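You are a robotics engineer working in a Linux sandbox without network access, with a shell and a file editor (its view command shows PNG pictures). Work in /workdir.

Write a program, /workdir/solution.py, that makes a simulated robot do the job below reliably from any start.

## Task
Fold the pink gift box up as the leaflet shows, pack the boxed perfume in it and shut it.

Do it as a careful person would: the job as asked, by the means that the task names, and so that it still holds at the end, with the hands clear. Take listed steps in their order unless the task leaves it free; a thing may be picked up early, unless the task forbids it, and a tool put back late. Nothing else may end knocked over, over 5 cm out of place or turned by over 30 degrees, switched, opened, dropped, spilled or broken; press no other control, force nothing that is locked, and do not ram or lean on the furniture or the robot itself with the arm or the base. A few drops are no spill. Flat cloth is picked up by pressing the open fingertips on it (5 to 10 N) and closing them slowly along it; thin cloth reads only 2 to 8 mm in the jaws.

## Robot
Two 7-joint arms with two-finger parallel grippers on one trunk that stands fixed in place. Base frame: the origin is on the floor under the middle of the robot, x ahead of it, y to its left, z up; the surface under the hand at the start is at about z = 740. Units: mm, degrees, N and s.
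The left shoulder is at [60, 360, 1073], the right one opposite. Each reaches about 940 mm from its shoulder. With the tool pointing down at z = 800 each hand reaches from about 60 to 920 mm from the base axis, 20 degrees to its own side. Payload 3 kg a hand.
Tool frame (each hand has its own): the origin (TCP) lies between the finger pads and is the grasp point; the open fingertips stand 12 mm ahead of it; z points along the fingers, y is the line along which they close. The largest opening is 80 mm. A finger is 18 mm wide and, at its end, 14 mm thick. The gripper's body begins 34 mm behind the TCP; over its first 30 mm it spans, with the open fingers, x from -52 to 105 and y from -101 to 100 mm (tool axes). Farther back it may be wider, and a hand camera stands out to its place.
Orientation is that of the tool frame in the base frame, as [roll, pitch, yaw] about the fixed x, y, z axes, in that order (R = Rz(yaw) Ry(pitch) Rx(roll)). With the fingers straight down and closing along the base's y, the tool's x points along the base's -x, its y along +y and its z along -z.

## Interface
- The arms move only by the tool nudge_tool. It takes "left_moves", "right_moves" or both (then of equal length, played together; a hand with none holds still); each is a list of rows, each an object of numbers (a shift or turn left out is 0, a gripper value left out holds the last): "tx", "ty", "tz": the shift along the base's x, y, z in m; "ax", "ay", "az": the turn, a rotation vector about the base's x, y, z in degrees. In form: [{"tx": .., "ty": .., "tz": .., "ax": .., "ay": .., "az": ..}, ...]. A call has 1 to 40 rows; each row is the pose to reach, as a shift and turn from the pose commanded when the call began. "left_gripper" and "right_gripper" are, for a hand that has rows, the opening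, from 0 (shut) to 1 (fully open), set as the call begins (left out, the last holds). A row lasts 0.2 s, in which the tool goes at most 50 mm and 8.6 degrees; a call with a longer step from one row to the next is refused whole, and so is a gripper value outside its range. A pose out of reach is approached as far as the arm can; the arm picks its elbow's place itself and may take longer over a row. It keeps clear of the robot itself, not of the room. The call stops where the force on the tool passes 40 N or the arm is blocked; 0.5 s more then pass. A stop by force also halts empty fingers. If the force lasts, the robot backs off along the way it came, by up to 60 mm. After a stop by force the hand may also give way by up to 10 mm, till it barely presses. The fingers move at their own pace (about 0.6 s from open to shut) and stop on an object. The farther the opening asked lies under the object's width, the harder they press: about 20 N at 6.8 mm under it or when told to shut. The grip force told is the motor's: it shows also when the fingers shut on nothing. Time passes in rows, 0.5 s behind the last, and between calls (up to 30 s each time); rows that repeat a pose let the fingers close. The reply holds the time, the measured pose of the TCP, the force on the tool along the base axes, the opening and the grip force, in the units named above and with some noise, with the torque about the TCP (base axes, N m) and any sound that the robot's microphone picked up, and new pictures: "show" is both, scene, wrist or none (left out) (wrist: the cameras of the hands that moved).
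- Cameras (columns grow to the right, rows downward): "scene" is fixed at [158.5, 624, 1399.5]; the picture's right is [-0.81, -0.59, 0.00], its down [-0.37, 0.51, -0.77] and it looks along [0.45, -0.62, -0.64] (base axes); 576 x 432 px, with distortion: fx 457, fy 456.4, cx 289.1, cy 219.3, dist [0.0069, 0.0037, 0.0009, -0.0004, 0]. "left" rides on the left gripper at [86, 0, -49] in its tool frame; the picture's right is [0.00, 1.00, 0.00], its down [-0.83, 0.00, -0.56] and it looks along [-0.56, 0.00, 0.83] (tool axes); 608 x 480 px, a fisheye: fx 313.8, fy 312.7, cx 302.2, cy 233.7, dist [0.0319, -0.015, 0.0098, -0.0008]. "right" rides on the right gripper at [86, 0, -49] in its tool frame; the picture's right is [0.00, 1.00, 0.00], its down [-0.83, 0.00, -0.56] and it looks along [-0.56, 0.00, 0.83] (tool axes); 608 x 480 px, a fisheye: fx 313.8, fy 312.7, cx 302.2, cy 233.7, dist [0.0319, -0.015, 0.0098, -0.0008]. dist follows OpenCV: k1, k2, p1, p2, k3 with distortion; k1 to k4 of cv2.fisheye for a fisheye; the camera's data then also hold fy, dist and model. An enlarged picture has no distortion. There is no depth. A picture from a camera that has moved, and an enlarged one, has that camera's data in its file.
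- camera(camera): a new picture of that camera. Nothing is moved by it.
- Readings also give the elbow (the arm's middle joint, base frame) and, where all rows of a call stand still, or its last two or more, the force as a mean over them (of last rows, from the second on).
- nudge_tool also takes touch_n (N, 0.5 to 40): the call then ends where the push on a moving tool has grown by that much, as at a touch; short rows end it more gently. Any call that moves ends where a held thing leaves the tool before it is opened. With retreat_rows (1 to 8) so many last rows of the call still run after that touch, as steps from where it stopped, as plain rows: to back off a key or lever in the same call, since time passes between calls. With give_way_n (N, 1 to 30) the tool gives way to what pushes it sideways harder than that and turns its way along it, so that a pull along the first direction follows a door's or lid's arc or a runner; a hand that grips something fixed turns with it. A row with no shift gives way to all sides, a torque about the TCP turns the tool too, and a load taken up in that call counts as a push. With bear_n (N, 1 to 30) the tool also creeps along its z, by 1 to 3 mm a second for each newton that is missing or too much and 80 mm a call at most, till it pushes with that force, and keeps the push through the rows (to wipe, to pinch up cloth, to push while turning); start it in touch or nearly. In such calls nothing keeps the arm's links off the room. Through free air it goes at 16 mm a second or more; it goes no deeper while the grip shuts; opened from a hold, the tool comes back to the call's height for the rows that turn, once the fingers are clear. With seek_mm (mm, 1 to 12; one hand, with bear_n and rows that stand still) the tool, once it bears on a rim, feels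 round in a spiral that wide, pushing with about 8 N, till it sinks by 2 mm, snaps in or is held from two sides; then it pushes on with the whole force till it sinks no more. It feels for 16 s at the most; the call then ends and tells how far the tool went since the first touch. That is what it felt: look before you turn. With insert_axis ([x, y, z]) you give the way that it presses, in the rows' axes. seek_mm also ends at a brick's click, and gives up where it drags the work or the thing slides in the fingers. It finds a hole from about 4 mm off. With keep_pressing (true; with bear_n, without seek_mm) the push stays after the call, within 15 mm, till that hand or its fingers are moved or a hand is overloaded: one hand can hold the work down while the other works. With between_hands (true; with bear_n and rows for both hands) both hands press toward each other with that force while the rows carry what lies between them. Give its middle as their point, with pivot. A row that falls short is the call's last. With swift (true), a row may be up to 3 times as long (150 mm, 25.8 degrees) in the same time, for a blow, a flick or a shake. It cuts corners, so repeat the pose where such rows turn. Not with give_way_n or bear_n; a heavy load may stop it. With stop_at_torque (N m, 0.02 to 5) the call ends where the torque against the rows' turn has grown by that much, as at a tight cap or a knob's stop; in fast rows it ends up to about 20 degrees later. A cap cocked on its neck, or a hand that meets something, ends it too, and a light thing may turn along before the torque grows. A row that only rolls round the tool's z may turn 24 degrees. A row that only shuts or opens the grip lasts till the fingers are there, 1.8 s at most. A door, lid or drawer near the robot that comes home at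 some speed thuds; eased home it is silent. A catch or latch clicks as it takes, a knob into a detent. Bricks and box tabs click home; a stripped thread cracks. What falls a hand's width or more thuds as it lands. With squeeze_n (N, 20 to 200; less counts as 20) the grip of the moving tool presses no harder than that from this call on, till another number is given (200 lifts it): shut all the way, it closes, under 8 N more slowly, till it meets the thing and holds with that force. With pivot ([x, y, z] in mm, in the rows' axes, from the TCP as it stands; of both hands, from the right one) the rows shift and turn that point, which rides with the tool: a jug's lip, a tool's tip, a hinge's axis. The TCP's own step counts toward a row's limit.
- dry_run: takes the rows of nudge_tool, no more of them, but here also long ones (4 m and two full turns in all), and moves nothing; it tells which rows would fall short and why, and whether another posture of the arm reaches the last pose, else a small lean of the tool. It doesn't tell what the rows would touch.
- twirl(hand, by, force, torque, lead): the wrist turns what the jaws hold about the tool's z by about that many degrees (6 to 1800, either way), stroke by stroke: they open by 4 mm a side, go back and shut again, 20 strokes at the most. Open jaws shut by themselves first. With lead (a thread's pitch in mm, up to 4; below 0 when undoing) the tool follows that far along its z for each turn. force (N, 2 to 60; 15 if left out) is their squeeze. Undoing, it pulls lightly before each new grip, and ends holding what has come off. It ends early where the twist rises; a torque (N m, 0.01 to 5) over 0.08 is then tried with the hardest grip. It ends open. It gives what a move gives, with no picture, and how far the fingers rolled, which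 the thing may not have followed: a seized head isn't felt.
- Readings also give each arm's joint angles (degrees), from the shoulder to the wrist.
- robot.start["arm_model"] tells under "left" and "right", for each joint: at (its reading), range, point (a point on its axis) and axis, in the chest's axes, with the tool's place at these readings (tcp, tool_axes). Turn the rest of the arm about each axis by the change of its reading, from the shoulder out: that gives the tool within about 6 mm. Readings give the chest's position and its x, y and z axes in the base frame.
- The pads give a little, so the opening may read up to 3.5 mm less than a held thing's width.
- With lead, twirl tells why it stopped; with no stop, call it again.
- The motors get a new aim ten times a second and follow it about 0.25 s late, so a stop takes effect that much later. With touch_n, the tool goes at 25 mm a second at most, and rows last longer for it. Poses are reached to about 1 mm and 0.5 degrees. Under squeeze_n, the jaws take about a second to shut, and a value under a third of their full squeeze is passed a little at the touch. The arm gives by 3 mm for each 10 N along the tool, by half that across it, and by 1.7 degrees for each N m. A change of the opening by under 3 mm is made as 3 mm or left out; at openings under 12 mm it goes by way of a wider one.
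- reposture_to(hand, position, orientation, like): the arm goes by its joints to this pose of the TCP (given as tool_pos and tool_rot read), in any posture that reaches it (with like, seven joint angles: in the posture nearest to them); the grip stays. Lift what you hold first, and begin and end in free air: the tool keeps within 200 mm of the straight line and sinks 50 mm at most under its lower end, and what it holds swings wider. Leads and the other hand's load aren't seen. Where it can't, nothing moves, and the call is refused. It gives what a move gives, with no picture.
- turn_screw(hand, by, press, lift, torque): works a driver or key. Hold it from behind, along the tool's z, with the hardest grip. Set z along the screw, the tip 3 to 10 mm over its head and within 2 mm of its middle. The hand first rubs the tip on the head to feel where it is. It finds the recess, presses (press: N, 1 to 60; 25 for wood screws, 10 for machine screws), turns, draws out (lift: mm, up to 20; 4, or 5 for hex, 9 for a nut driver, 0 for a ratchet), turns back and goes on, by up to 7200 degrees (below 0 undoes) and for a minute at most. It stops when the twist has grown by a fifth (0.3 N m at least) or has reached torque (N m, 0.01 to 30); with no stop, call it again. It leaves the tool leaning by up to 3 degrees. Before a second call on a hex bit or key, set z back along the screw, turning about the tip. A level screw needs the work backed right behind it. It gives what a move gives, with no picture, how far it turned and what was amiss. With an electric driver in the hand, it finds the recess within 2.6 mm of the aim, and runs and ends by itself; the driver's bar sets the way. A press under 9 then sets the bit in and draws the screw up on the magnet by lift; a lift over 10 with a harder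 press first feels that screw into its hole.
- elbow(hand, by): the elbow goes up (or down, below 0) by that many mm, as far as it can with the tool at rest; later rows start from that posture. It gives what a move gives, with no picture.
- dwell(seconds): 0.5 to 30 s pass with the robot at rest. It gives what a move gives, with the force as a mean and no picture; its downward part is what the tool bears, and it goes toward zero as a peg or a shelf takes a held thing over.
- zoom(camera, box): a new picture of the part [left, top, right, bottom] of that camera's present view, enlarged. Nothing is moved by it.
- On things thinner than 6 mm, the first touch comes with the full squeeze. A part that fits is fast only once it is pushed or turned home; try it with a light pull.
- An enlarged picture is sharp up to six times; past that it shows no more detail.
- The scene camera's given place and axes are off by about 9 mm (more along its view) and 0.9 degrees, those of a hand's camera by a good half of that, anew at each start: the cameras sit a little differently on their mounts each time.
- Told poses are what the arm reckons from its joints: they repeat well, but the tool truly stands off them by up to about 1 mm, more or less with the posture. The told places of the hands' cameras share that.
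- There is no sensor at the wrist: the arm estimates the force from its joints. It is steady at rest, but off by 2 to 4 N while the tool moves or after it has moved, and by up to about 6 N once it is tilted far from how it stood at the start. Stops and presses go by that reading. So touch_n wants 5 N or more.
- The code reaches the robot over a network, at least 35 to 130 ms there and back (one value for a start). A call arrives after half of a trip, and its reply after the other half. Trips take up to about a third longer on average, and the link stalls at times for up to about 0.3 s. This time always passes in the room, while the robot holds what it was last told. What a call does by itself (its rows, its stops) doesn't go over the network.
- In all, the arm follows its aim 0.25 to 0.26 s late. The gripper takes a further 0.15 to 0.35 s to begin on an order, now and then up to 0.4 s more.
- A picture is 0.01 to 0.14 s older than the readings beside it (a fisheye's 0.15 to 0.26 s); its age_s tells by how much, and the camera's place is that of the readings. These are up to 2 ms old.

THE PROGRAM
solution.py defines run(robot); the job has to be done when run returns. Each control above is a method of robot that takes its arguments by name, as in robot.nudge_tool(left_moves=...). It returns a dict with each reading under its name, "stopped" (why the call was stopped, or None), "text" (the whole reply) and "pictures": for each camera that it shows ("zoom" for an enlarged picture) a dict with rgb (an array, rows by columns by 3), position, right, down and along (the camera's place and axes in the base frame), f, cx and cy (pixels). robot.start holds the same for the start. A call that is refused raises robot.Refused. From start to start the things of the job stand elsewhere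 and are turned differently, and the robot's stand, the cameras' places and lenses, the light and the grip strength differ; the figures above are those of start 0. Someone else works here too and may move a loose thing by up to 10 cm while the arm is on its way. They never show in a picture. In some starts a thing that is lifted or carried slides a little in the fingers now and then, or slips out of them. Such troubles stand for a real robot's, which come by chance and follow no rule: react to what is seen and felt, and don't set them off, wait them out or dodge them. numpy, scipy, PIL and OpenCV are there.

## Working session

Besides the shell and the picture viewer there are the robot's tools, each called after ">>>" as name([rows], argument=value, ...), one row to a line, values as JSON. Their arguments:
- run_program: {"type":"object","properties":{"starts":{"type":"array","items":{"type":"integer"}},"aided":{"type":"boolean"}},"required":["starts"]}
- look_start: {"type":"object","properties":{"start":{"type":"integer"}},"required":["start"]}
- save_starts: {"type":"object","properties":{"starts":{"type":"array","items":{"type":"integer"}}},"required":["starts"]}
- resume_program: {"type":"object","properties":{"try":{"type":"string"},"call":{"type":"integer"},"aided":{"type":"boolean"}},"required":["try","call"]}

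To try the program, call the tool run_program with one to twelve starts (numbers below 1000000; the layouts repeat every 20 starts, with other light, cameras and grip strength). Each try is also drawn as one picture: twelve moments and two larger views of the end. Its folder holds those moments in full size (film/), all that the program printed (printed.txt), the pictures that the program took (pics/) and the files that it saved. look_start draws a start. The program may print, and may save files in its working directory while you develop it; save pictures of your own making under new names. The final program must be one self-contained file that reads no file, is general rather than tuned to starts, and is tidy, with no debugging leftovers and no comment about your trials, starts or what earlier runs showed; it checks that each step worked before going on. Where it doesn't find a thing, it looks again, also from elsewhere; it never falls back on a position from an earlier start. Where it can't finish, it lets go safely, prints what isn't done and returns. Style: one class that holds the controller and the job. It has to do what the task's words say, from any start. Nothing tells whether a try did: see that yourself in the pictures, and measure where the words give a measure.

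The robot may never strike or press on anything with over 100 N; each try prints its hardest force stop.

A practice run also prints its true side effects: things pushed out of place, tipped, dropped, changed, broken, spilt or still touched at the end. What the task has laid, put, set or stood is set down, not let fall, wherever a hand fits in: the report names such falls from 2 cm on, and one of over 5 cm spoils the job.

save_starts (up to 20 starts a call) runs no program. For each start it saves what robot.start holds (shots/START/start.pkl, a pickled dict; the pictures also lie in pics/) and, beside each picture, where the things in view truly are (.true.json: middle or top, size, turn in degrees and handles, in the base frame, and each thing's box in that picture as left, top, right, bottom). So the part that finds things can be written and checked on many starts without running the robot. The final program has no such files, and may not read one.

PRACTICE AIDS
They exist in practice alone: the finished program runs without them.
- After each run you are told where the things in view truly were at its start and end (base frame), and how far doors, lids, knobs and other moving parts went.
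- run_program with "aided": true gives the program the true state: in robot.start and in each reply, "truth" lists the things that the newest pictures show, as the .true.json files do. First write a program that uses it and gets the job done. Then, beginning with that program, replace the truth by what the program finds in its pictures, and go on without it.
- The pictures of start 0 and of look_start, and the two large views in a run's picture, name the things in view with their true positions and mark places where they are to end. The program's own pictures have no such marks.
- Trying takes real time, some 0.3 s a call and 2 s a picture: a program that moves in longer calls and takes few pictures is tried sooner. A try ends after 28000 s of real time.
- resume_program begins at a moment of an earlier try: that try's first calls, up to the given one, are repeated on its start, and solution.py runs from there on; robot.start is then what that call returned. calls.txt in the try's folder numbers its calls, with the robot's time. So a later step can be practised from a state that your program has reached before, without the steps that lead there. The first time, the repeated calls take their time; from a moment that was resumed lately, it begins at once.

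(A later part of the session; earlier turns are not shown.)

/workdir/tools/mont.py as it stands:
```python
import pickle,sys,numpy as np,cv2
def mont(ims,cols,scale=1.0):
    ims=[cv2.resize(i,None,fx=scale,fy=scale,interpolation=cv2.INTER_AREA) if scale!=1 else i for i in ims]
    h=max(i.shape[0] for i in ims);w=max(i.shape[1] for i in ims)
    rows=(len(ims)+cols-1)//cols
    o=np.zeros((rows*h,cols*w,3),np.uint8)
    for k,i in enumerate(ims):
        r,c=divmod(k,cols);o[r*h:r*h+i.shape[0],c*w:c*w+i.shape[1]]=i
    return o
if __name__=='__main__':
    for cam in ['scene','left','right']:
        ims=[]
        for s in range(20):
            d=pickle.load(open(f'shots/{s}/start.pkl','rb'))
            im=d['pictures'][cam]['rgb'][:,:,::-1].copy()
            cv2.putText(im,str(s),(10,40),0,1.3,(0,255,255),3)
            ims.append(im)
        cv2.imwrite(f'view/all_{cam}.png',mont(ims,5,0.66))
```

```bash
cd /workdir && cat sim/go.py sim/model.py sim/mock.py; tail -12 runs/030_start0/calls.txt | cut -c1-200; sed -n 150,160p runs/030_start0/calls.txt | cut -c1-160
```

```text
import sys,time;sys.path.insert(0,'/workdir/sim')
from mock import *
def code(*files):
    g={};exec(compile(''.join(open('/workdir/'+f).read() for f in files),'sol','exec'),g);return g
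"""My own rough model of the blank, hands and arms (from measurements), for offline planning."""
import numpy as np, pickle, cv2
from scipy.spatial import ConvexHull
from scipy.spatial.transform import Rotation as Rot
A=np.array
T=3.0
def rect(x0,x1,y0,y1): return [(x0,y0),(x1,y0),(x1,y1),(x0,y1)]
def mir(p,sx=1,sy=1): return [(x*sx,y*sy) for x,y in p]
EAR=[(85,57),(131,57),(135,61),(135,94),(110,107.5),(85,109.5)]
WING=[(77,114.5),(87,116),(97,122),(107,133),(116,146),(124,160),(124,194),(77,210)]
TUCK=[(-72,216.6),(72,216.6),(72,247),(70,256),(63,264),(52,268),(-52,268),(-63,264),(-70,256),(-72,247)]
# name: parent, pivot, axis, polygons, crease length
PAN={'base':(None,(0,0),None,[rect(-78.5,78.5,-54,54)]+[mir(r,s) for s in(1,-1) for r in (rect(83.6,88,-54,54),rect(78.5,83.6,-17,17),rect(78.5,83.6,39.5,54),rect(78.5,83.6,-54,-39.5))],0),
 'front wall':('base',(0,-54),(-1,0,0),[rect(-85,-11,-112,-54),rect(11,85,-112,-54),rect(-11,11,-101,-54)],170),
 'back wall':('base',(0,54),(1,0,0),[rect(-85,85,54,111.9)],170),
 'lid':('back wall',(0,111.9),(1,0,0),[rect(-77,77,111.9,216.6)],154),
 'tuck flap':('lid',(0,216.6),(1,0,0),[TUCK],144)}
for n,s in (('left',-1),('right',1)):
    ax=(0,-s,0)
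    PAN[n+' front ear']=('front wall',(85*s,-83),ax,[mir(EAR,s,-1)],52)
    PAN[n+' back ear']=('back wall',(85*s,83),ax,[mir(EAR,s)],52)
    PAN[n+' outer wall']=('base',(88.3*s,0),ax,[mir(rect(88.3,146.3,-55,55),s)],108)
    PAN[n+' wall top']=(n+' outer wall',(146.3*s,0),ax,[mir(rect(146.3,153.05,-51,51),s)],102)
    PAN[n+' inner wall']=(n+' wall top',(153.05*s,0),ax,[mir([(153.05,-51),(209,-48),(209,48),(153.05,51)],s),mir(rect(209,211.7,18.5,38),s),mir(rect(209,211.7,-38,-18.5),s)],102)
    PAN[n+' lid wing']=('lid',(77*s,163),ax,[mir(WING,s)],95)
def prism(p,z0=-T/2,z1=T/2): return A([(x,y,z) for x,y in p for z in (z0,z1)],float)
def box(x0,x1,y0,y1,z0,z1): return prism(rect(x0,x1,y0,y1),z0,z1)
def cyl(r,z0,z1,n=12): return prism([(r*np.cos(a),r*np.sin(a)) for a in np.arange(n)*2*np.pi/n],z0,z1)
def caps(a,b,r):
    d=A([(np.cos(u)*np.cos(v),np.sin(u)*np.cos(v),np.sin(v)) for u in np.arange(8)*np.pi/4 for v in (-1.1,-0.4,0.4,1.1)])*r*1.05
    return np.vstack([d+a,d+b])
def roty(d): return Rot.from_euler('y',d,degrees=True).as_matrix()
HAND={'body':np.vstack([box(-16,16,-94,94,-34,-35),box(-20,20,-101,100,-44,-45),box(-25,25,-101,100,-90,-107)]),
      'housing':box(-52,-29,-14,14,-44,-83),
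      'camera':box(-13,13,-14,14,-22,3)@roty(-34).T+A([86,0,-49]),
      'stalk':np.vstack([box(24,26,-6,6,-90,-101),box(80,82,-6,6,-70,-81)]),
      'flange':cyl(32,-90,-113),'link7':cyl(45,-113,-170),'pilot':box(-34,34,30,96,-113,-152),'cable':box(-12,12,-101,-40,-100,-126)}
FINGER={'pad':box(-8.7,8.7,0,9,-6.5,12),
        'tip':np.vstack([box(-8.75,8.75,9,13.5,-6.5,9),box(-6,6,9,13.3,11.9,12)]),
        'shank':np.vstack([box(-8.75,8.75,6,14,-6.4,-6.5),box(-10.5,10.5,17,26,-24,-24.1)]),
        'root':box(-10.5,10.5,11,26,-24,-34)}
def panel_frames(ang):
    """rigid map (R,t) of each panel's flat coordinates into the box frame (z from the table)."""
    out={'base':(np.eye(3),A([0,0,T/2]))}
    def get(n):
        if n not in out:
            par,pv,ax,_,_=PAN[n];Rp,tp=get(par);r=Rot.from_rotvec(A(ax)*np.radians(ang.get(n,0))).as_matrix();p=A([*pv,0.])
            out[n]=(Rp@r,tp+Rp@(p-r@p))
        return out[n]
    for n in PAN: get(n)
    return out
class Arm:
    def __init__(s,m,chest=(0,0,1073)):
        s.at=A(m['at']);s.rng=A(m['range']);s.pt=A(m['point'])+chest;s.ax=A(m['axis']);s.ax/=np.linalg.norm(s.ax,axis=1)[:,None]
        s.tcp=A(m['tcp'])+chest;u,_,v=np.linalg.svd(A(m['tool_axes']).T);s.R=u@v
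    def fk(s,q):
        R=np.eye(3);t=np.zeros(3);P=[];X=[];rs=Rot.from_rotvec(s.ax*np.radians(q-s.at)[:,None]).as_matrix()
        for i in range(7):
            P.append(R@s.pt[i]+t);X.append(R@s.ax[i]);t=t+R@(s.pt[i]-rs[i]@s.pt[i]);R=R@rs[i]
        return R@s.tcp+t,R@s.R,A(P),A(X)
    def ik(s,q,p,R,it=30):
        q=A(q,float).copy();lo,hi=s.rng.T
        for k in range(it):
            p0,R0,P,X=s.fk(q);e=np.r_[(p-p0)/300,Rot.from_matrix(R@R0.T).as_rotvec()]
            J=np.vstack([np.cross(X,p0-P).T/300,X.T]);Ji=J.T@np.linalg.inv(J@J.T+1e-4*np.eye(6))
            g=np.radians(np.clip(lo+18-q,0,None)-np.clip(q-hi+18,0,None))*0.3
            dq=Ji@e+(np.eye(7)-Ji@J)@g*(k<it-4)
            q=np.clip(q+np.degrees(dq)*min(1,0.3/(np.abs(dq).max()+1e-9)),lo,hi)
            if np.linalg.norm(e)<3e-4 and np.abs(dq).max()<2e-3: break
        p0,R0,_,_=s.fk(q)
        return q,np.linalg.norm(p-p0),np.degrees(np.linalg.norm(Rot.from_matrix(R@R0.T).as_rotvec()))
    def capsules(s,q):
        p,R,P,X=s.fk(q);z=R[:,2];w=P[5];el=P[3];f=(w-el)/np.linalg.norm(w-el)
        return [(P[0],P[2],65),(el-X[3]*30,el+X[3]*30,62),(el,el+f*170,60),(el+f*170,w,42),(w-X[5]*45,w+X[5]*45,50),(w,p-z*207,52),(p-z*160,p-z*255,46)]
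def render(solids,eye,at,size=(640,480),f=900):
    w,h=size;eye=A(eye,float);a=A(at)-eye;a=a/np.linalg.norm(a);r=np.cross(a,[0,0,1.]) if abs(a[2])<0.9999 else A([1.,0,0]);r/=np.linalg.norm(r);d=np.cross(a,r)
    C=np.stack([r,d,a]);img=np.full((h,w,3),235,np.uint8);zb=np.zeros((h,w),np.float32);idb=np.zeros((h,w),np.int32);light=A([0.3,-0.5,0.8])
    for k,(V,col) in enumerate(solids):
        H=ConvexHull(V);Q=(V-eye)@C.T
        if Q[:,2].min()<20: continue
        uv=Q[:,:2]/Q[:,2:]*f+[w/2,h/2]
        for tri,eq in zip(H.simplices,H.equations):
            if eq[:3]@eye+eq[3]<=0: continue
            p=uv[tri];x0,y0=np.maximum(np.floor(p.min(0)).astype(int),0);x1,y1=np.minimum(np.ceil(p.max(0)).astype(int)+1,[w,h])
            if x1<=x0 or y1<=y0: continue
            m=np.zeros((y1-y0,x1-x0),np.uint8);cv2.fillConvexPoly(m,np.round((p-[x0,y0])*8).astype(np.int32),1,shift=3)
            n=C@eq[:3];dd=-(eq[:3]@eye+eq[3])
            iz=(n[0]*(np.arange(x0,x1)[None]-w/2)/f+n[1]*(np.arange(y0,y1)[:,None]-h/2)/f+n[2])/dd
            iz=np.clip(iz,1/Q[tri,2].max(),1/Q[tri,2].min())
            mm=(m>0)&(iz>zb[y0:y1,x0:x1]);zb[y0:y1,x0:x1][mm]=iz[mm]
            img[y0:y1,x0:x1][mm]=np.clip(A(col)*(0.72+0.3*eq[:3]@light),0,255);idb[y0:y1,x0:x1][mm]=hash(tuple(col))%100000+1
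    e=np.zeros((h,w),bool);e[1:]|=idb[1:]!=idb[:-1];e[:,1:]|=idb[:,1:]!=idb[:,:-1];img[e]=img[e]//2
    return img
def blank_solids(ang,R=np.eye(3),o=np.zeros(3)):
    out=[]
    for i,(n,(Rp,tp)) in enumerate(panel_frames(ang).items()):
        for p in PAN[n][3]: out.append(((prism(p)@Rp.T+tp)@R.T+o,(170+i,150,250-i)))
    return out
def hand_solids(p,R,g,col):
    out=[(V@R.T+p,(60,60,60+i) if n in('housing','camera','stalk') else tuple(c-i for c in col)) for i,(n,V) in enumerate(HAND.items())]
    for s in (1,-1):
        for n,V in FINGER.items(): out.append((((V+[0,g/2,0])*[1,s,1])@R.T+p,(40,40,40) if n=='pad' else (200,200,190)))
    return out
def segdist(a,b,c,d):
    t=np.linspace(0,1,12)[:,None];P=a+(b-a)*t;e=d-c;u=np.clip((P-c)@e/(e@e+1e-9),0,1)[:,None]
    return np.linalg.norm(P-c-u*e,axis=1).min()
import mujoco, numpy as np, pickle, json, sys, cv2, os
sys.path.insert(0,'/workdir/sim');sys.path.insert(0,'/workdir/tools')
from model import *
from mont import mont
class Refused(Exception): pass
PAR=dict(k=0.33/170,my=0.19/170,yld=12,set=0.65,tau=1.6,fric=0.02/170,mu_card=0.5,mu_table=0.38,mu_pad=1.0,mu_finger=0.7,dens=0.45,lo=-80,hi=175)
def vs(V): return ' '.join(f'{v:.6f}' for v in (A(V)/1000).ravel())
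def build(P,perf):
    assets=[];cnt=[0]
    def geom(V,attr):
        V=A(V,float);lo,hi=V.min(0),V.max(0)
        if len(V)==8 and all(np.all((np.abs(v-lo)<1e-6)|(np.abs(v-hi)<1e-6)) for v in V): return f'<geom type="box" pos="{vs((lo+hi)/2)}" size="{vs((hi-lo)/2)}" {attr}/>'
        cnt[0]+=1;assets.append(f'<mesh name="m{cnt[0]}" vertex="{vs(V)}"/>');return f'<geom type="mesh" mesh="m{cnt[0]}" {attr}/>'
    def body(n):
        par,pv,ax,polys,ln=PAN[n];p=A([*pv,0.]);pp=A([*PAN[par][1],0.]) if par else p
        s=f'<body name="{n}" pos="{vs(p-pp)}">'
        s+=f'<joint name="{n}" axis="{ax[0]} {ax[1]} 0" stiffness="{P["k"]*ln}" damping="{P["k"]*ln*0.02}" armature="1e-5" frictionloss="{P["fric"]*ln}" range="{P["lo"]} {P["hi"]}"/>' if par else '<freejoint name="base"/>'
        for q in polys: s+=geom(prism(q)-p,f'density="{P["dens"]/0.003}" friction="{P["mu_card"]}" contype="1" conaffinity="1"')
        return s+''.join(body(c) for c in PAN if PAN[c][0]==n)+'</body>'
    hands='';act=''
    for h,bit in (('left',2),('right',4)):
        at=f'contype="{bit}" conaffinity="{1+(6-bit)}" priority="2" mass="0"'
        hands+=f'<body name="{h}_t" mocap="true"><site name="{h}_t"/></body><body name="{h}" gravcomp="1"><joint type="free" name="{h}" damping="0"/><inertial pos="0 0 0" mass="2" diaginertia="0.02 0.02 0.02"/><site name="{h}"/>'
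        for n,V in HAND.items(): hands+=geom(V,at+f' name="{h} {n}" friction="0.5"')
        for sg in (1,-1):
            hands+=f'<body name="{h}{sg}" gravcomp="1"><inertial pos="0 0 0" mass="0.3" diaginertia="1e-4 1e-4 1e-4"/><joint type="slide" name="{h}{sg}" axis="0 {sg} 0" damping="60"/>'
            for n,V in FINGER.items(): hands+=geom((V*[1,sg,1]),at+f' name="{h} {n}{sg}" friction="{P["mu_pad"] if n=="pad" else P["mu_finger"]}"')
            hands+='</body>'
        hands+='</body>'
        for i in range(6):
            g=[0]*6;g[i]=1;kp,kv=(3500,150) if i<3 else (34,1.5)
            act+=f'<position site="{h}" refsite="{h}_t" gear="{" ".join(map(str,g))}" kp="{kp}" kv="{kv}"/>'
        act+=f'<position name="g{h}" joint="{h}1" kp="12000" forcerange="-40 40"/>'
    b=body('base')
    eq=''.join(f'<joint joint1="{h}1" joint2="{h}-1" solref="0.004 1" solimp="0.99 0.999 0.001"/>' for h in ('left','right'))
    return f'''<mujoco><option timestep="0.001" integrator="implicitfast" cone="elliptic" impratio="10" noslip_iterations="4"/><default><geom solref="0.003 1" solimp="0.98 0.999 0.0005"/></default><asset>{"".join(assets)}</asset><worldbody>
<geom name="table" type="plane" size="2 2 1" pos="0 0 0.74" friction="{P["mu_table"]}" priority="1" contype="1" conaffinity="1"/>{b}
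<body name="perfume" pos="{vs(perf[:3])}" euler="0 0 {perf[3]}"><freejoint/><geom type="box" size="0.0525 0.0225 0.016" mass="0.1" friction="0.5"/></body>{hands}</worldbody><equality>{eq}</equality><actuator>{act}</actuator></mujoco>'''
def wxyz(R): q=Rot.from_matrix(R).as_quat();return np.r_[q[3],q[:3]]
class Mock:
    Refused=Refused
    def __init__(s,start=0,pose=None,ang=None,**par):
        s.P=P={**PAR,**par};st=pickle.load(open(f'/workdir/shots/{start}/start.pkl','rb'));s.st=st
        pose=pose or json.load(open('/workdir/tools/poses.json'))[str(start)]
        pf=[t for c in ('scene','left','right') for t in json.load(open(f'/workdir/shots/{start}/pics/000_{c}.true.json'))['things'] if t['name']=='boxed perfume'][0]
        s.m=m=mujoco.MjModel.from_xml_string(build(P,[*pf['centre'],pf['yaw']]));s.d=d=mujoco.MjData(m)
        d.joint('base').qpos[:]=[pose[0]/1000,pose[1]/1000,0.7415,*wxyz(Rot.from_euler('z',pose[2],degrees=True).as_matrix())]
        s.names=[n for n in PAN if n!='base'];s.qi=A([m.joint(n).qposadr[0] for n in s.names]);s.peak=np.zeros(len(s.names));s.ji=A([m.joint(n).id for n in s.names]);s.ln=A([PAN[n][4] for n in s.names])
        for n,a in (ang or {}).items(): d.joint(n).qpos[0]=m.qpos_spring[m.joint(n).qposadr[0]]=np.radians(a);s.peak[s.names.index(n)]=abs(a)/P['set']+12
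        s.cmd={};s.g={};s.gcur={};s.keep={};s.arm={};s.q={};s.sq={};s.lag={}
        for h in ('left','right'):
            s.cmd[h]=(A(st[h+'_tool_pos']),Rot.from_euler('xyz',st[h+'_tool_rot'],degrees=True).as_matrix());s.g[h]=s.gcur[h]=80.
            d.joint(h).qpos[:]=[*s.cmd[h][0]/1000,*wxyz(s.cmd[h][1])];d.joint(h+'1').qpos[0]=d.joint(h+'-1').qpos[0]=0.04
            s.arm[h]=Arm(st['arm_model'][h]);s.q[h]=A(st[h+'_joint angles']);s.aim(h,*s.cmd[h])
        s.frames=[];s.warn={};s.ncall=0;s.film=False;s.armcheck=True;s.verbose=True
        s.run(0.1);s.start={**st,**s.reply(None)}
    def lock(s,side):
        for n in (' outer wall',' wall top',' inner wall'):
            j=s.m.joint(side+n);j.range[:]=np.radians([89.7,90.3]);s.m.jnt_solref[j.id]=[0.003,1]
    def aim(s,h,p,R):
        i=s.m.body(h+'_t').mocapid[0];s.d.mocap_pos[i]=p/1000;s.d.mocap_quat[i]=wxyz(R)
    def pose(s,h): b=s.d.body(h);return b.xpos*1000,b.xmat.reshape(3,3).copy()
    def force(s,h):
        f=np.zeros(3);c6=np.zeros(6);root=s.m.body(h).id;d=s.d
        if not d.ncon: return f
        r=s.m.body_rootid[s.m.geom_bodyid[d.contact.geom]]==root
        for i in np.nonzero(r.any(1))[0]:
            mujoco.mj_contactForce(s.m,d,i,c6);f+=(d.contact.frame[i].reshape(3,3).T@c6[:3])*(1 if r[i,1] else -1)
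        return f
    def run(s,t):
        m,d,P=s.m,s.d,s.P
        for _ in range(max(1,int(round(t/0.01)))):
            for h in s.g:
                s.gcur[h]+=np.clip(s.g[h]-s.gcur[h],-1.4,1.4);d.actuator('g'+h).ctrl[0]=s.gcur[h]/2000
            mujoco.mj_step(m,d,10)
            q=np.degrees(d.qpos[s.qi]);s.peak=np.maximum(s.peak,np.abs(q));y=P['yld'];el=y+(1-P['set'])*np.maximum(s.peak-y,0)
            m.jnt_stiffness[s.ji]=P['my']*s.ln/np.radians(el);r=np.degrees(m.qpos_spring[s.qi])
            up=P['set']*(q-y-np.clip(q-y,0,60)/6);dn=np.where(r>0,np.minimum(q+1.3*y,r),np.minimum(r,P['set']*(q+y)))
            tg=np.where((up>r)&(q-r>y),up,np.where(r-q>y,np.minimum(dn,r),r))
            m.qpos_spring[s.qi]=np.radians(r+(tg-r)*0.01/P['tau'])
    def watch(s):
        m,d=s.m,s.d
        for g in d.contact.geom:
            n=[m.geom(i).name or m.body(m.geom_bodyid[i]).name for i in g]
            hb=[x.split(' ')[0] in('left','right') and x.split(' ')[1] in HAND for x in n]
            both=all(m.geom_contype[i]>1 for i in g)
            if any(hb) or both: s.warn.setdefault('touch '+' / '.join(n),'')
    def arms(s):
        if not s.armcheck: return
        for h in s.q:
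            q,e,ea=s.arm[h].ik(s.q[h],*s.pose(h));s.q[h]=q;mg=np.minimum(q-s.arm[h].rng[:,0],s.arm[h].rng[:,1]-q)
            if e>2 or ea>1: s.warn[h+' unreachable']=f'{e:.0f} {ea:.0f} {q.round()}'
            elif mg.min()<8: s.warn[h+' near limit']=f'{q.round()}'
            if q[5]<12: s.warn[h+' wrist straight']=f'{q.round()}'
        C={h:s.arm[h].capsules(s.q[h]) for h in s.q}
        for h in s.q:
            p,R=s.pose(h);C[h]=C[h]+[(p+R@[0,-76,-66],p+R@[0,76,-66],30),(p+R@[0,60,-132],p+R@[0,0,-135],38),(p+R@[90,0,-57],p+R@[30,0,-92],17),(p+R@[-40,0,-56],p+R@[-40,0,-72],16)]
        dm,i,j=min((segdist(a,b,c,e)-r-t,i,j) for i,(a,b,r) in enumerate(C['left']) for j,(c,e,t) in enumerate(C['right']))
        if dm<25 and dm<s.warn.get('arms close',(99,))[0]: s.warn['arms close']=(round(dm),i,j)
        for h in s.q:
            lo=min(min(a[2],b[2])-r for a,b,r in C[h][:7])-740
            if lo<25: s.warn[h+' arm low']=round(lo)
    def nudge_tool(s,left_moves=None,right_moves=None,left_gripper=None,right_gripper=None,show=None,touch_n=None,bear_n=None,insert_axis=None,keep_pressing=False,squeeze_n=None,swift=False,**kw):
        assert not kw,kw
        rows={h:r for h,r in (('left',left_moves),('right',right_moves)) if r};n=len(next(iter(rows.values())));assert 1<=n<=40 and all(len(r)==n for r in rows.values())
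        path={}
        for h,g in (('left',left_gripper),('right',right_gripper)):
            if h in rows:
                if g is not None: s.g[h]=g*80
                s.keep.pop(h,None);p0,R0=s.cmd[h]
                path[h]=[(p0,R0)]+[(p0+1000*A([r.get(k,0) for k in('tx','ty','tz')]),Rot.from_rotvec([r.get(k,0) for k in('ax','ay','az')],degrees=True).as_matrix()@R0) for r in rows[h]]
                for a,b in zip(path[h],path[h][1:]):
                    if np.linalg.norm(a[0]-b[0])>50.01 or np.linalg.norm(Rot.from_matrix(b[1]@a[1].T).as_rotvec(degrees=True))>8.61: raise Refused('row too long')
                if squeeze_n: s.m.actuator('g'+h).forcerange[:]=[-2*min(squeeze_n,70),2*min(squeeze_n,70)]
            elif h not in s.keep and np.linalg.norm(s.force(h))>3: s.cmd[h]=s.pose(h);s.aim(h,*s.cmd[h])
        f0={h:s.force(h) for h in rows};stop=None;off={h:np.zeros(3) for h in rows}
        def creep(h,ax,fn,dt): return ax*np.clip((fn+s.force(h)@ax)*2.0,-16,16)*dt
        def tick(dt):
            for h,(ax,fn) in s.keep.items(): s.cmd[h]=(s.cmd[h][0]+creep(h,ax,fn,dt),s.cmd[h][1]);s.aim(h,*s.cmd[h])
            s.run(dt)
        for i in range(n+(2 if bear_n else 0)):
            i0,i1=min(i,n),min(i+1,n)
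            k=10 if not touch_n else max(10,int(max(np.linalg.norm(path[h][i1][0]-path[h][i0][0]) for h in rows)/25/0.02))
            for j in range(1,k+1):
                for h in rows:
                    a,b=path[h][i0],path[h][i1]
                    if bear_n: off[h]+=creep(h,A(insert_axis,float)/np.linalg.norm(insert_axis) if insert_axis is not None else a[1][:,2],bear_n,0.02)
                    s.cmd[h]=(a[0]+(b[0]-a[0])*j/k+off[h],Rot.from_rotvec(Rot.from_matrix(b[1]@a[1].T).as_rotvec()*j/k).as_matrix()@a[1]);s.aim(h,*s.cmd[h])
                tick(0.02)
                if j%2==0:
                    for h in s.cmd:
                        f=s.force(h)
                        if np.linalg.norm(f)>40: stop=f'stopped in row {i+1} ({h} hand): the force on the tool passed its limit at 40 N';s.keep={}
                        elif touch_n and h in rows and np.linalg.norm(f-f0[h])>touch_n: stop=f'stopped in row {i+1} ({h} hand): the force on the tool changed by as much as was asked'
                if stop: break
            s.watch();s.arms()
            if s.film: s.snap(f'{s.ncall+1}.{i+1}')
            if stop: break
        if stop:
            for h in rows: s.cmd[h]=s.pose(h);s.aim(h,*s.cmd[h])
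        elif keep_pressing:
            for h in rows: s.keep[h]=(A(insert_axis,float)/np.linalg.norm(insert_axis) if insert_axis is not None else s.cmd[h][1][:,2],bear_n)
        for _ in range(15): tick(0.02)
        s.d.time+=0.3
        return s.reply(stop)
    def angles(s): return dict(zip(s.names,np.degrees(s.d.qpos[s.qi])))
    def state(s):
        p,R=s.pose('base');return dict(ang=s.angles(),R=R,o=p-R@[0,0,T/2],hands={h:(*s.pose(h),s.d.joint(h+'1').qpos[0]*2000) for h in s.g},q=dict(s.q),perf=s.pose('perfume'))
    def snap(s,tag): s.frames.append((tag,s.state()))
    def reply(s,stop):
        r={'stopped':stop,'clock':s.d.time,'text':'','pictures':{}};s.ncall+=1
        for h in s.g:
            p,R=s.pose(h);r[h+'_tool_pos']=list(p);r[h+'_tool_rot']=list(Rot.from_matrix(R).as_euler('xyz',degrees=True));r[h+'_wrist_force']=r[h+'_mean force']=list(s.force(h))
            r[h+'_opening']=round(s.d.joint(h+'1').qpos[0]*2000,1);r[h+'_joint angles']=list(s.q[h]);r[h+'_grasp_force']=abs(s.d.actuator('g'+h).force[0])/2
        p,R=s.pose('base');yaw=np.degrees(np.arctan2(R[1,0],R[0,0]))
        tr=[dict(name='pink gift box',centre=list(p),yaw=yaw,tilt=round(np.degrees(np.arccos(min(1,R[2,2])))))]
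        for n,a in s.angles().items(): tr.append(dict(name='pink gift box '+n,now=a,pivot=list(s.d.body(n).xpos*1000)))
        p,R=s.pose('perfume');tr.append(dict(name='boxed perfume',centre=list(p),yaw=np.degrees(np.arctan2(R[1,0],R[0,0]))));r['truth']=tr
        if s.warn and s.verbose and set(s.warn)!=getattr(s,'lastwarn',None): print('    !!',s.warn)
        s.lastwarn=set(s.warn)
        s.warn={}
        if not s.film: s.snap(str(s.ncall-1))
        return r
    def reposture_to(s,hand,position,orientation,like):
        h=hand;R=Rot.from_euler('xyz',orientation,degrees=True).as_matrix();q1=s.arm[h].ik(A(like),A(position),R)[0];q0=s.q[h];s.keep.pop(h,None)
        for t in np.linspace(0,1,100):
            s.q[h]=q0+(q1-q0)*t;s.cmd[h]=s.arm[h].fk(s.q[h])[:2];s.aim(h,*s.cmd[h]);s.run(0.03);s.watch()
        s.run(0.3);s.arms();return s.reply(None)
    def dwell(s,seconds): s.run(min(seconds,6));return s.reply(None)
    def camera(s,camera): return s.reply(None)
    def zoom(s,camera,box): return s.reply(None)
    def save(s,f): pickle.dump(({k:getattr(s,k) for k in('cmd','g','gcur','keep','q','peak')},s.d.qpos.copy(),s.m.qpos_spring.copy(),s.d.time),open(f,'wb'))
    def load(s,f):
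        a,q,sp,t=pickle.load(open(f,'rb'));s.__dict__.update(a);s.d.qpos[:]=q;s.m.qpos_spring[:]=sp;s.d.time=t
        for h in s.g: s.aim(h,*s.cmd[h])
        s.run(0.1);s.frames=[];s.ncall=0;s.start={**s.st,**s.reply(None)}
def draw(st,arm,az=-60,el=25,dist=800,size=(480,400),f=900,at=(0,0,50),arms=True):
    yaw=np.arctan2(st['R'][1,0],st['R'][0,0]);Rb=Rot.from_euler('z',yaw).as_matrix();o=A([*st['o'][:2],740])
    S=blank_solids(st['ang'],st['R'],st['o'])
    for h,col in (('left',(250,200,160)),('right',(170,240,190))):
        S+=hand_solids(*st['hands'][h],col)
        if arms: S+=[(caps(*c),tuple(x-20-i for x in col)) for i,c in enumerate(arm[h].capsules(st['q'][h])) if i>1]
    if 'perf' in st: S.append((box(-52.5,52.5,-22.5,22.5,-16,16)@st['perf'][1].T+st['perf'][0],(60,90,20)))
    S=[((V-o)@Rb,c) for V,c in S]+[(box(-330,330,-200,330,-5,-0.1),(150,200,220))]
    a,e=np.radians([az,el]);return render(S,A(at)+dist*A([np.cos(a)*np.cos(e),np.sin(a)*np.cos(e),np.sin(e)]),at,size,f)
def sheet(frames,arm,out,views=({},),cols=4,**kw):
    ims=[]
    for tag,st in frames:
        for v in views:
            im=draw(st,arm,**{**kw,**v});cv2.putText(im,str(tag),(5,20),0,0.6,(0,0,200),2);ims.append(im)
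    cv2.imwrite(out,mont(ims,cols))
161 336.7 s nudge_tool
162 337.7 s nudge_tool
163 338.6 s nudge_tool
164 339.7 s nudge_tool
165 340.6 s nudge_tool
166 341.8 s nudge_tool
167 342.7 s nudge_tool
168 343.7 s nudge_tool
169 347.2 s dwell
170 348.8 s nudge_tool
171 349.7 s nudge_tool
172 354.3 s dwell
150 316.5 s nudge_tool
151 317.5 s nudge_tool
152 319.6 s nudge_tool
153 322.6 s nudge_tool
154 325.1 s nudge_tool
155 327.5 s nudge_tool
156 328.5 s nudge_tool
157 330.8 s nudge_tool
158 332.9 s nudge_tool
159 334.8 s nudge_tool
160 335.8 s nudge_tool
```

View /workdir/start0/pics/000_scene.png

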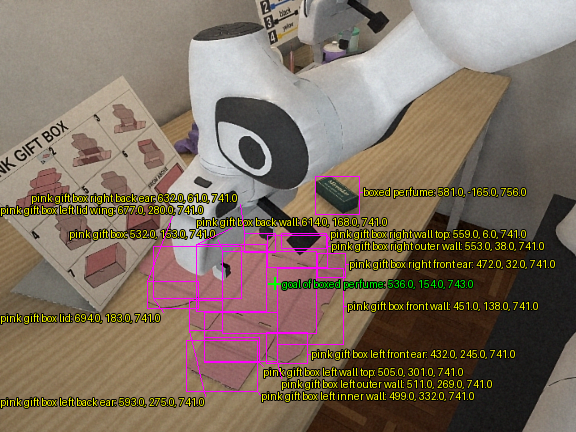

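```bash
cd /workdir && cat exp/e20.py; cut -c1-200 runs/030_start0/printed.txt; head -3 runs/030_start0/calls.txt; sed -n 140,160p runs/030_start0/calls.txt | cut -c1-160; ls runs/030_start0 runs/030_start0/*/ | head -40
```

```text
def run(robot):
    c=Ctl(robot);truebox(c)
    latch(c,L);c.SHORT={k:v for k,v in c.SHORT.items() if v in('F','B','LID','TUCK','lw','rw')}
    mv(c,L,c.at([-200,0,270],hand(-150)),40,tag=None)
    R=hand(-180);P=lambda f,r=22:c.at([-30,54+104.7*sind(f),59.4+104.7*cosd(f)+r],R)
    mv(c,L,[P(0,100),P(0)],tag='flap');mv(c,L,None,0,squeeze_n=30,tag='pinch')
    for f in range(10,91,10):
        r=mv(c,L,[P(f-5),P(f)],tag=f'back {f}')
        if r['stopped']: break
    c.dwell(3);joints(c)
    mv(c,L,None,30,tag='open');mv(c,L,c.up(L,60),tag='up',show='both');c.dwell(4)
[1] close t=323 L p=-85,-0,28 e=0.0,0.0,0.0 F=-5,-3,28 o=10 heard=click, click | F=90 B=89 LID=1 lfe=90 rfe=90 lbe=90 rbe=90 lo=90 ro=90 lt=81 rt=90 li=99 ri=90 | 527,156,741 -87 0
[2] home t=325 L p=-84,-0,27 e=0.0,0.0,0.0 F=-6,-5,25 o=13 | F=90 B=89 LID=1 lfe=90 rfe=90 lbe=90 rbe=90 lo=90 ro=90 lt=91 rt=90 li=89 ri=90 | 527,156,741 -87 0
  OFF left [-0.9  0.1 -9.3] 0 
[4] out t=328 L p=-84,-1,88 e=-0.1,-0.9,-9.3 F=-1,2,0 o=24 | F=90 B=89 LID=1 lfe=90 rfe=90 lbe=90 rbe=90 lo=90 ro=90 lt=91 rt=90 li=88 ri=90 | 527,156,742 -87 0
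[6] flap t=333 L p=-30,54,198 e=0.1,0.3,-0.1 F=0,1,-0 o=40 | F=90 B=89 LID=1 TUCK=-4 | 527,156,742 -87 0
[7] pinch t=335 L p=-30,54,198 e=0.0,-0.1,0.1 F=1,0,-0 o=3 | F=90 B=89 LID=1 TUCK=-1 | 527,156,741 -87 0
[8] back 10 t=336 L p=-30,73,197 e=0.0,0.6,0.4 F=-1,-2,3 o=3 | F=90 B=88 LID=-7 TUCK=8 | 527,156,741 -87 0
[9] back 20 t=337 L p=-30,90,193 e=0.1,-0.0,1.6 F=1,-2,6 o=3 | F=90 B=86 LID=-13 TUCK=15 | 527,156,741 -87 0
[10] back 30 t=338 L p=-30,107,187 e=-0.2,0.4,2.8 F=0,-1,9 o=3 | F=90 B=85 LID=-22 TUCK=25 | 527,156,741 -87 0
[11] back 40 t=339 L p=-30,122,176 e=-0.1,0.7,2.8 F=0,1,8 o=3 | F=90 B=86 LID=-34 TUCK=36 | 527,156,741 -87 0
[12] back 50 t=340 L p=-30,135,163 e=-0.4,0.8,2.3 F=1,2,8 o=3 | F=90 B=88 LID=-46 TUCK=47 | 527,156,741 -87 0
[13] back 60 t=341 L p=-30,146,148 e=-0.3,1.3,1.8 F=1,2,6 o=3 | F=90 B=88 LID=-57 TUCK=58 | 527,156,741 -87 0
[14] back 70 t=342 L p=-30,154,130 e=-0.4,1.3,1.3 F=1,3,4 o=3 | F=90 B=88 LID=-68 TUCK=68 | 527,156,741 -87 0
[15] back 80 t=343 L p=-30,159,112 e=-0.4,1.5,0.6 F=1,2,4 o=3 | F=90 B=88 LID=-78 TUCK=79 | 527,156,741 -87 0
[16] back 90 t=344 L p=-30,160,94 e=-0.4,0.9,0.9 F=0,3,5 o=3 | F=90 B=89 LID=-88 TUCK=89 | 527,156,741 -87 0
[17] dwell t=347 L p=-30,159,94 e=-0.4,0.6,0.7 F=-0,3,4 o=3 R p=52,-54,43 e=0.2,0.2,-0.4 F=1,-3,14 o=3 | F=90 B=89 LID=-89 TUCK=89 | 527,156,741 -87 0
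   q l -38,63,65,100,-65,64,-37 sw=54 r -19,72,61,114,-80,32,-7 sw=60
[18] open t=349 L p=-31,159,93 e=-0.5,0.7,0.0 F=1,1,3 o=30 | F=90 B=89 LID=-77 TUCK=51 | 527,156,741 -87 0
[19] up t=350 L p=-30,159,154 e=-0.1,0.2,0.4 F=-0,-1,0 o=30 | F=90 B=89 LID=-54 TUCK=42 | 527,155,742 -87 0
[20] dwell t=354 L p=-30,159,153 e=0.1,-0.1,-0.4 F=-0,-0,0 o=30 R p=53,-54,43 e=0.6,0.3,-0.6 F=2,-1,14 o=3 | F=90 B=89 LID=-54 TUCK=42 | 527,155,742 -87 0
1 3.0 s nudge_tool
2 4.7 s nudge_tool
3 6.5 s nudge_tool
140 301.2 s nudge_tool
141 303.1 s nudge_tool
142 304.9 s nudge_tool
143 307.5 s dwell
144 308.2 s nudge_tool
145 309.4 s nudge_tool
146 310.5 s nudge_tool
147 312.2 s nudge_tool
148 312.9 s nudge_tool
149 314.6 s nudge_tool
150 316.5 s nudge_tool
151 317.5 s nudge_tool
152 319.6 s nudge_tool
153 322.6 s nudge_tool
154 325.1 s nudge_tool
155 327.5 s nudge_tool
156 328.5 s nudge_tool
157 330.8 s nudge_tool
158 332.9 s nudge_tool
159 334.8 s nudge_tool
160 335.8 s nudge_tool
runs/030_start0:
calls.txt
film
film.png
pics
printed.txt
solution.py

runs/030_start0/film/:
00_273s.png
01_289s.png
02_289s.png
03_305s.png
04_305s.png
05_323s.png
06_323s.png
07_340s.png
08_340s.png
09_350s.png
10_350s.png
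11_354s.png

runs/030_start0/pics/:
216_left.json
216_left.png
216_scene.json
216_scene.png
```

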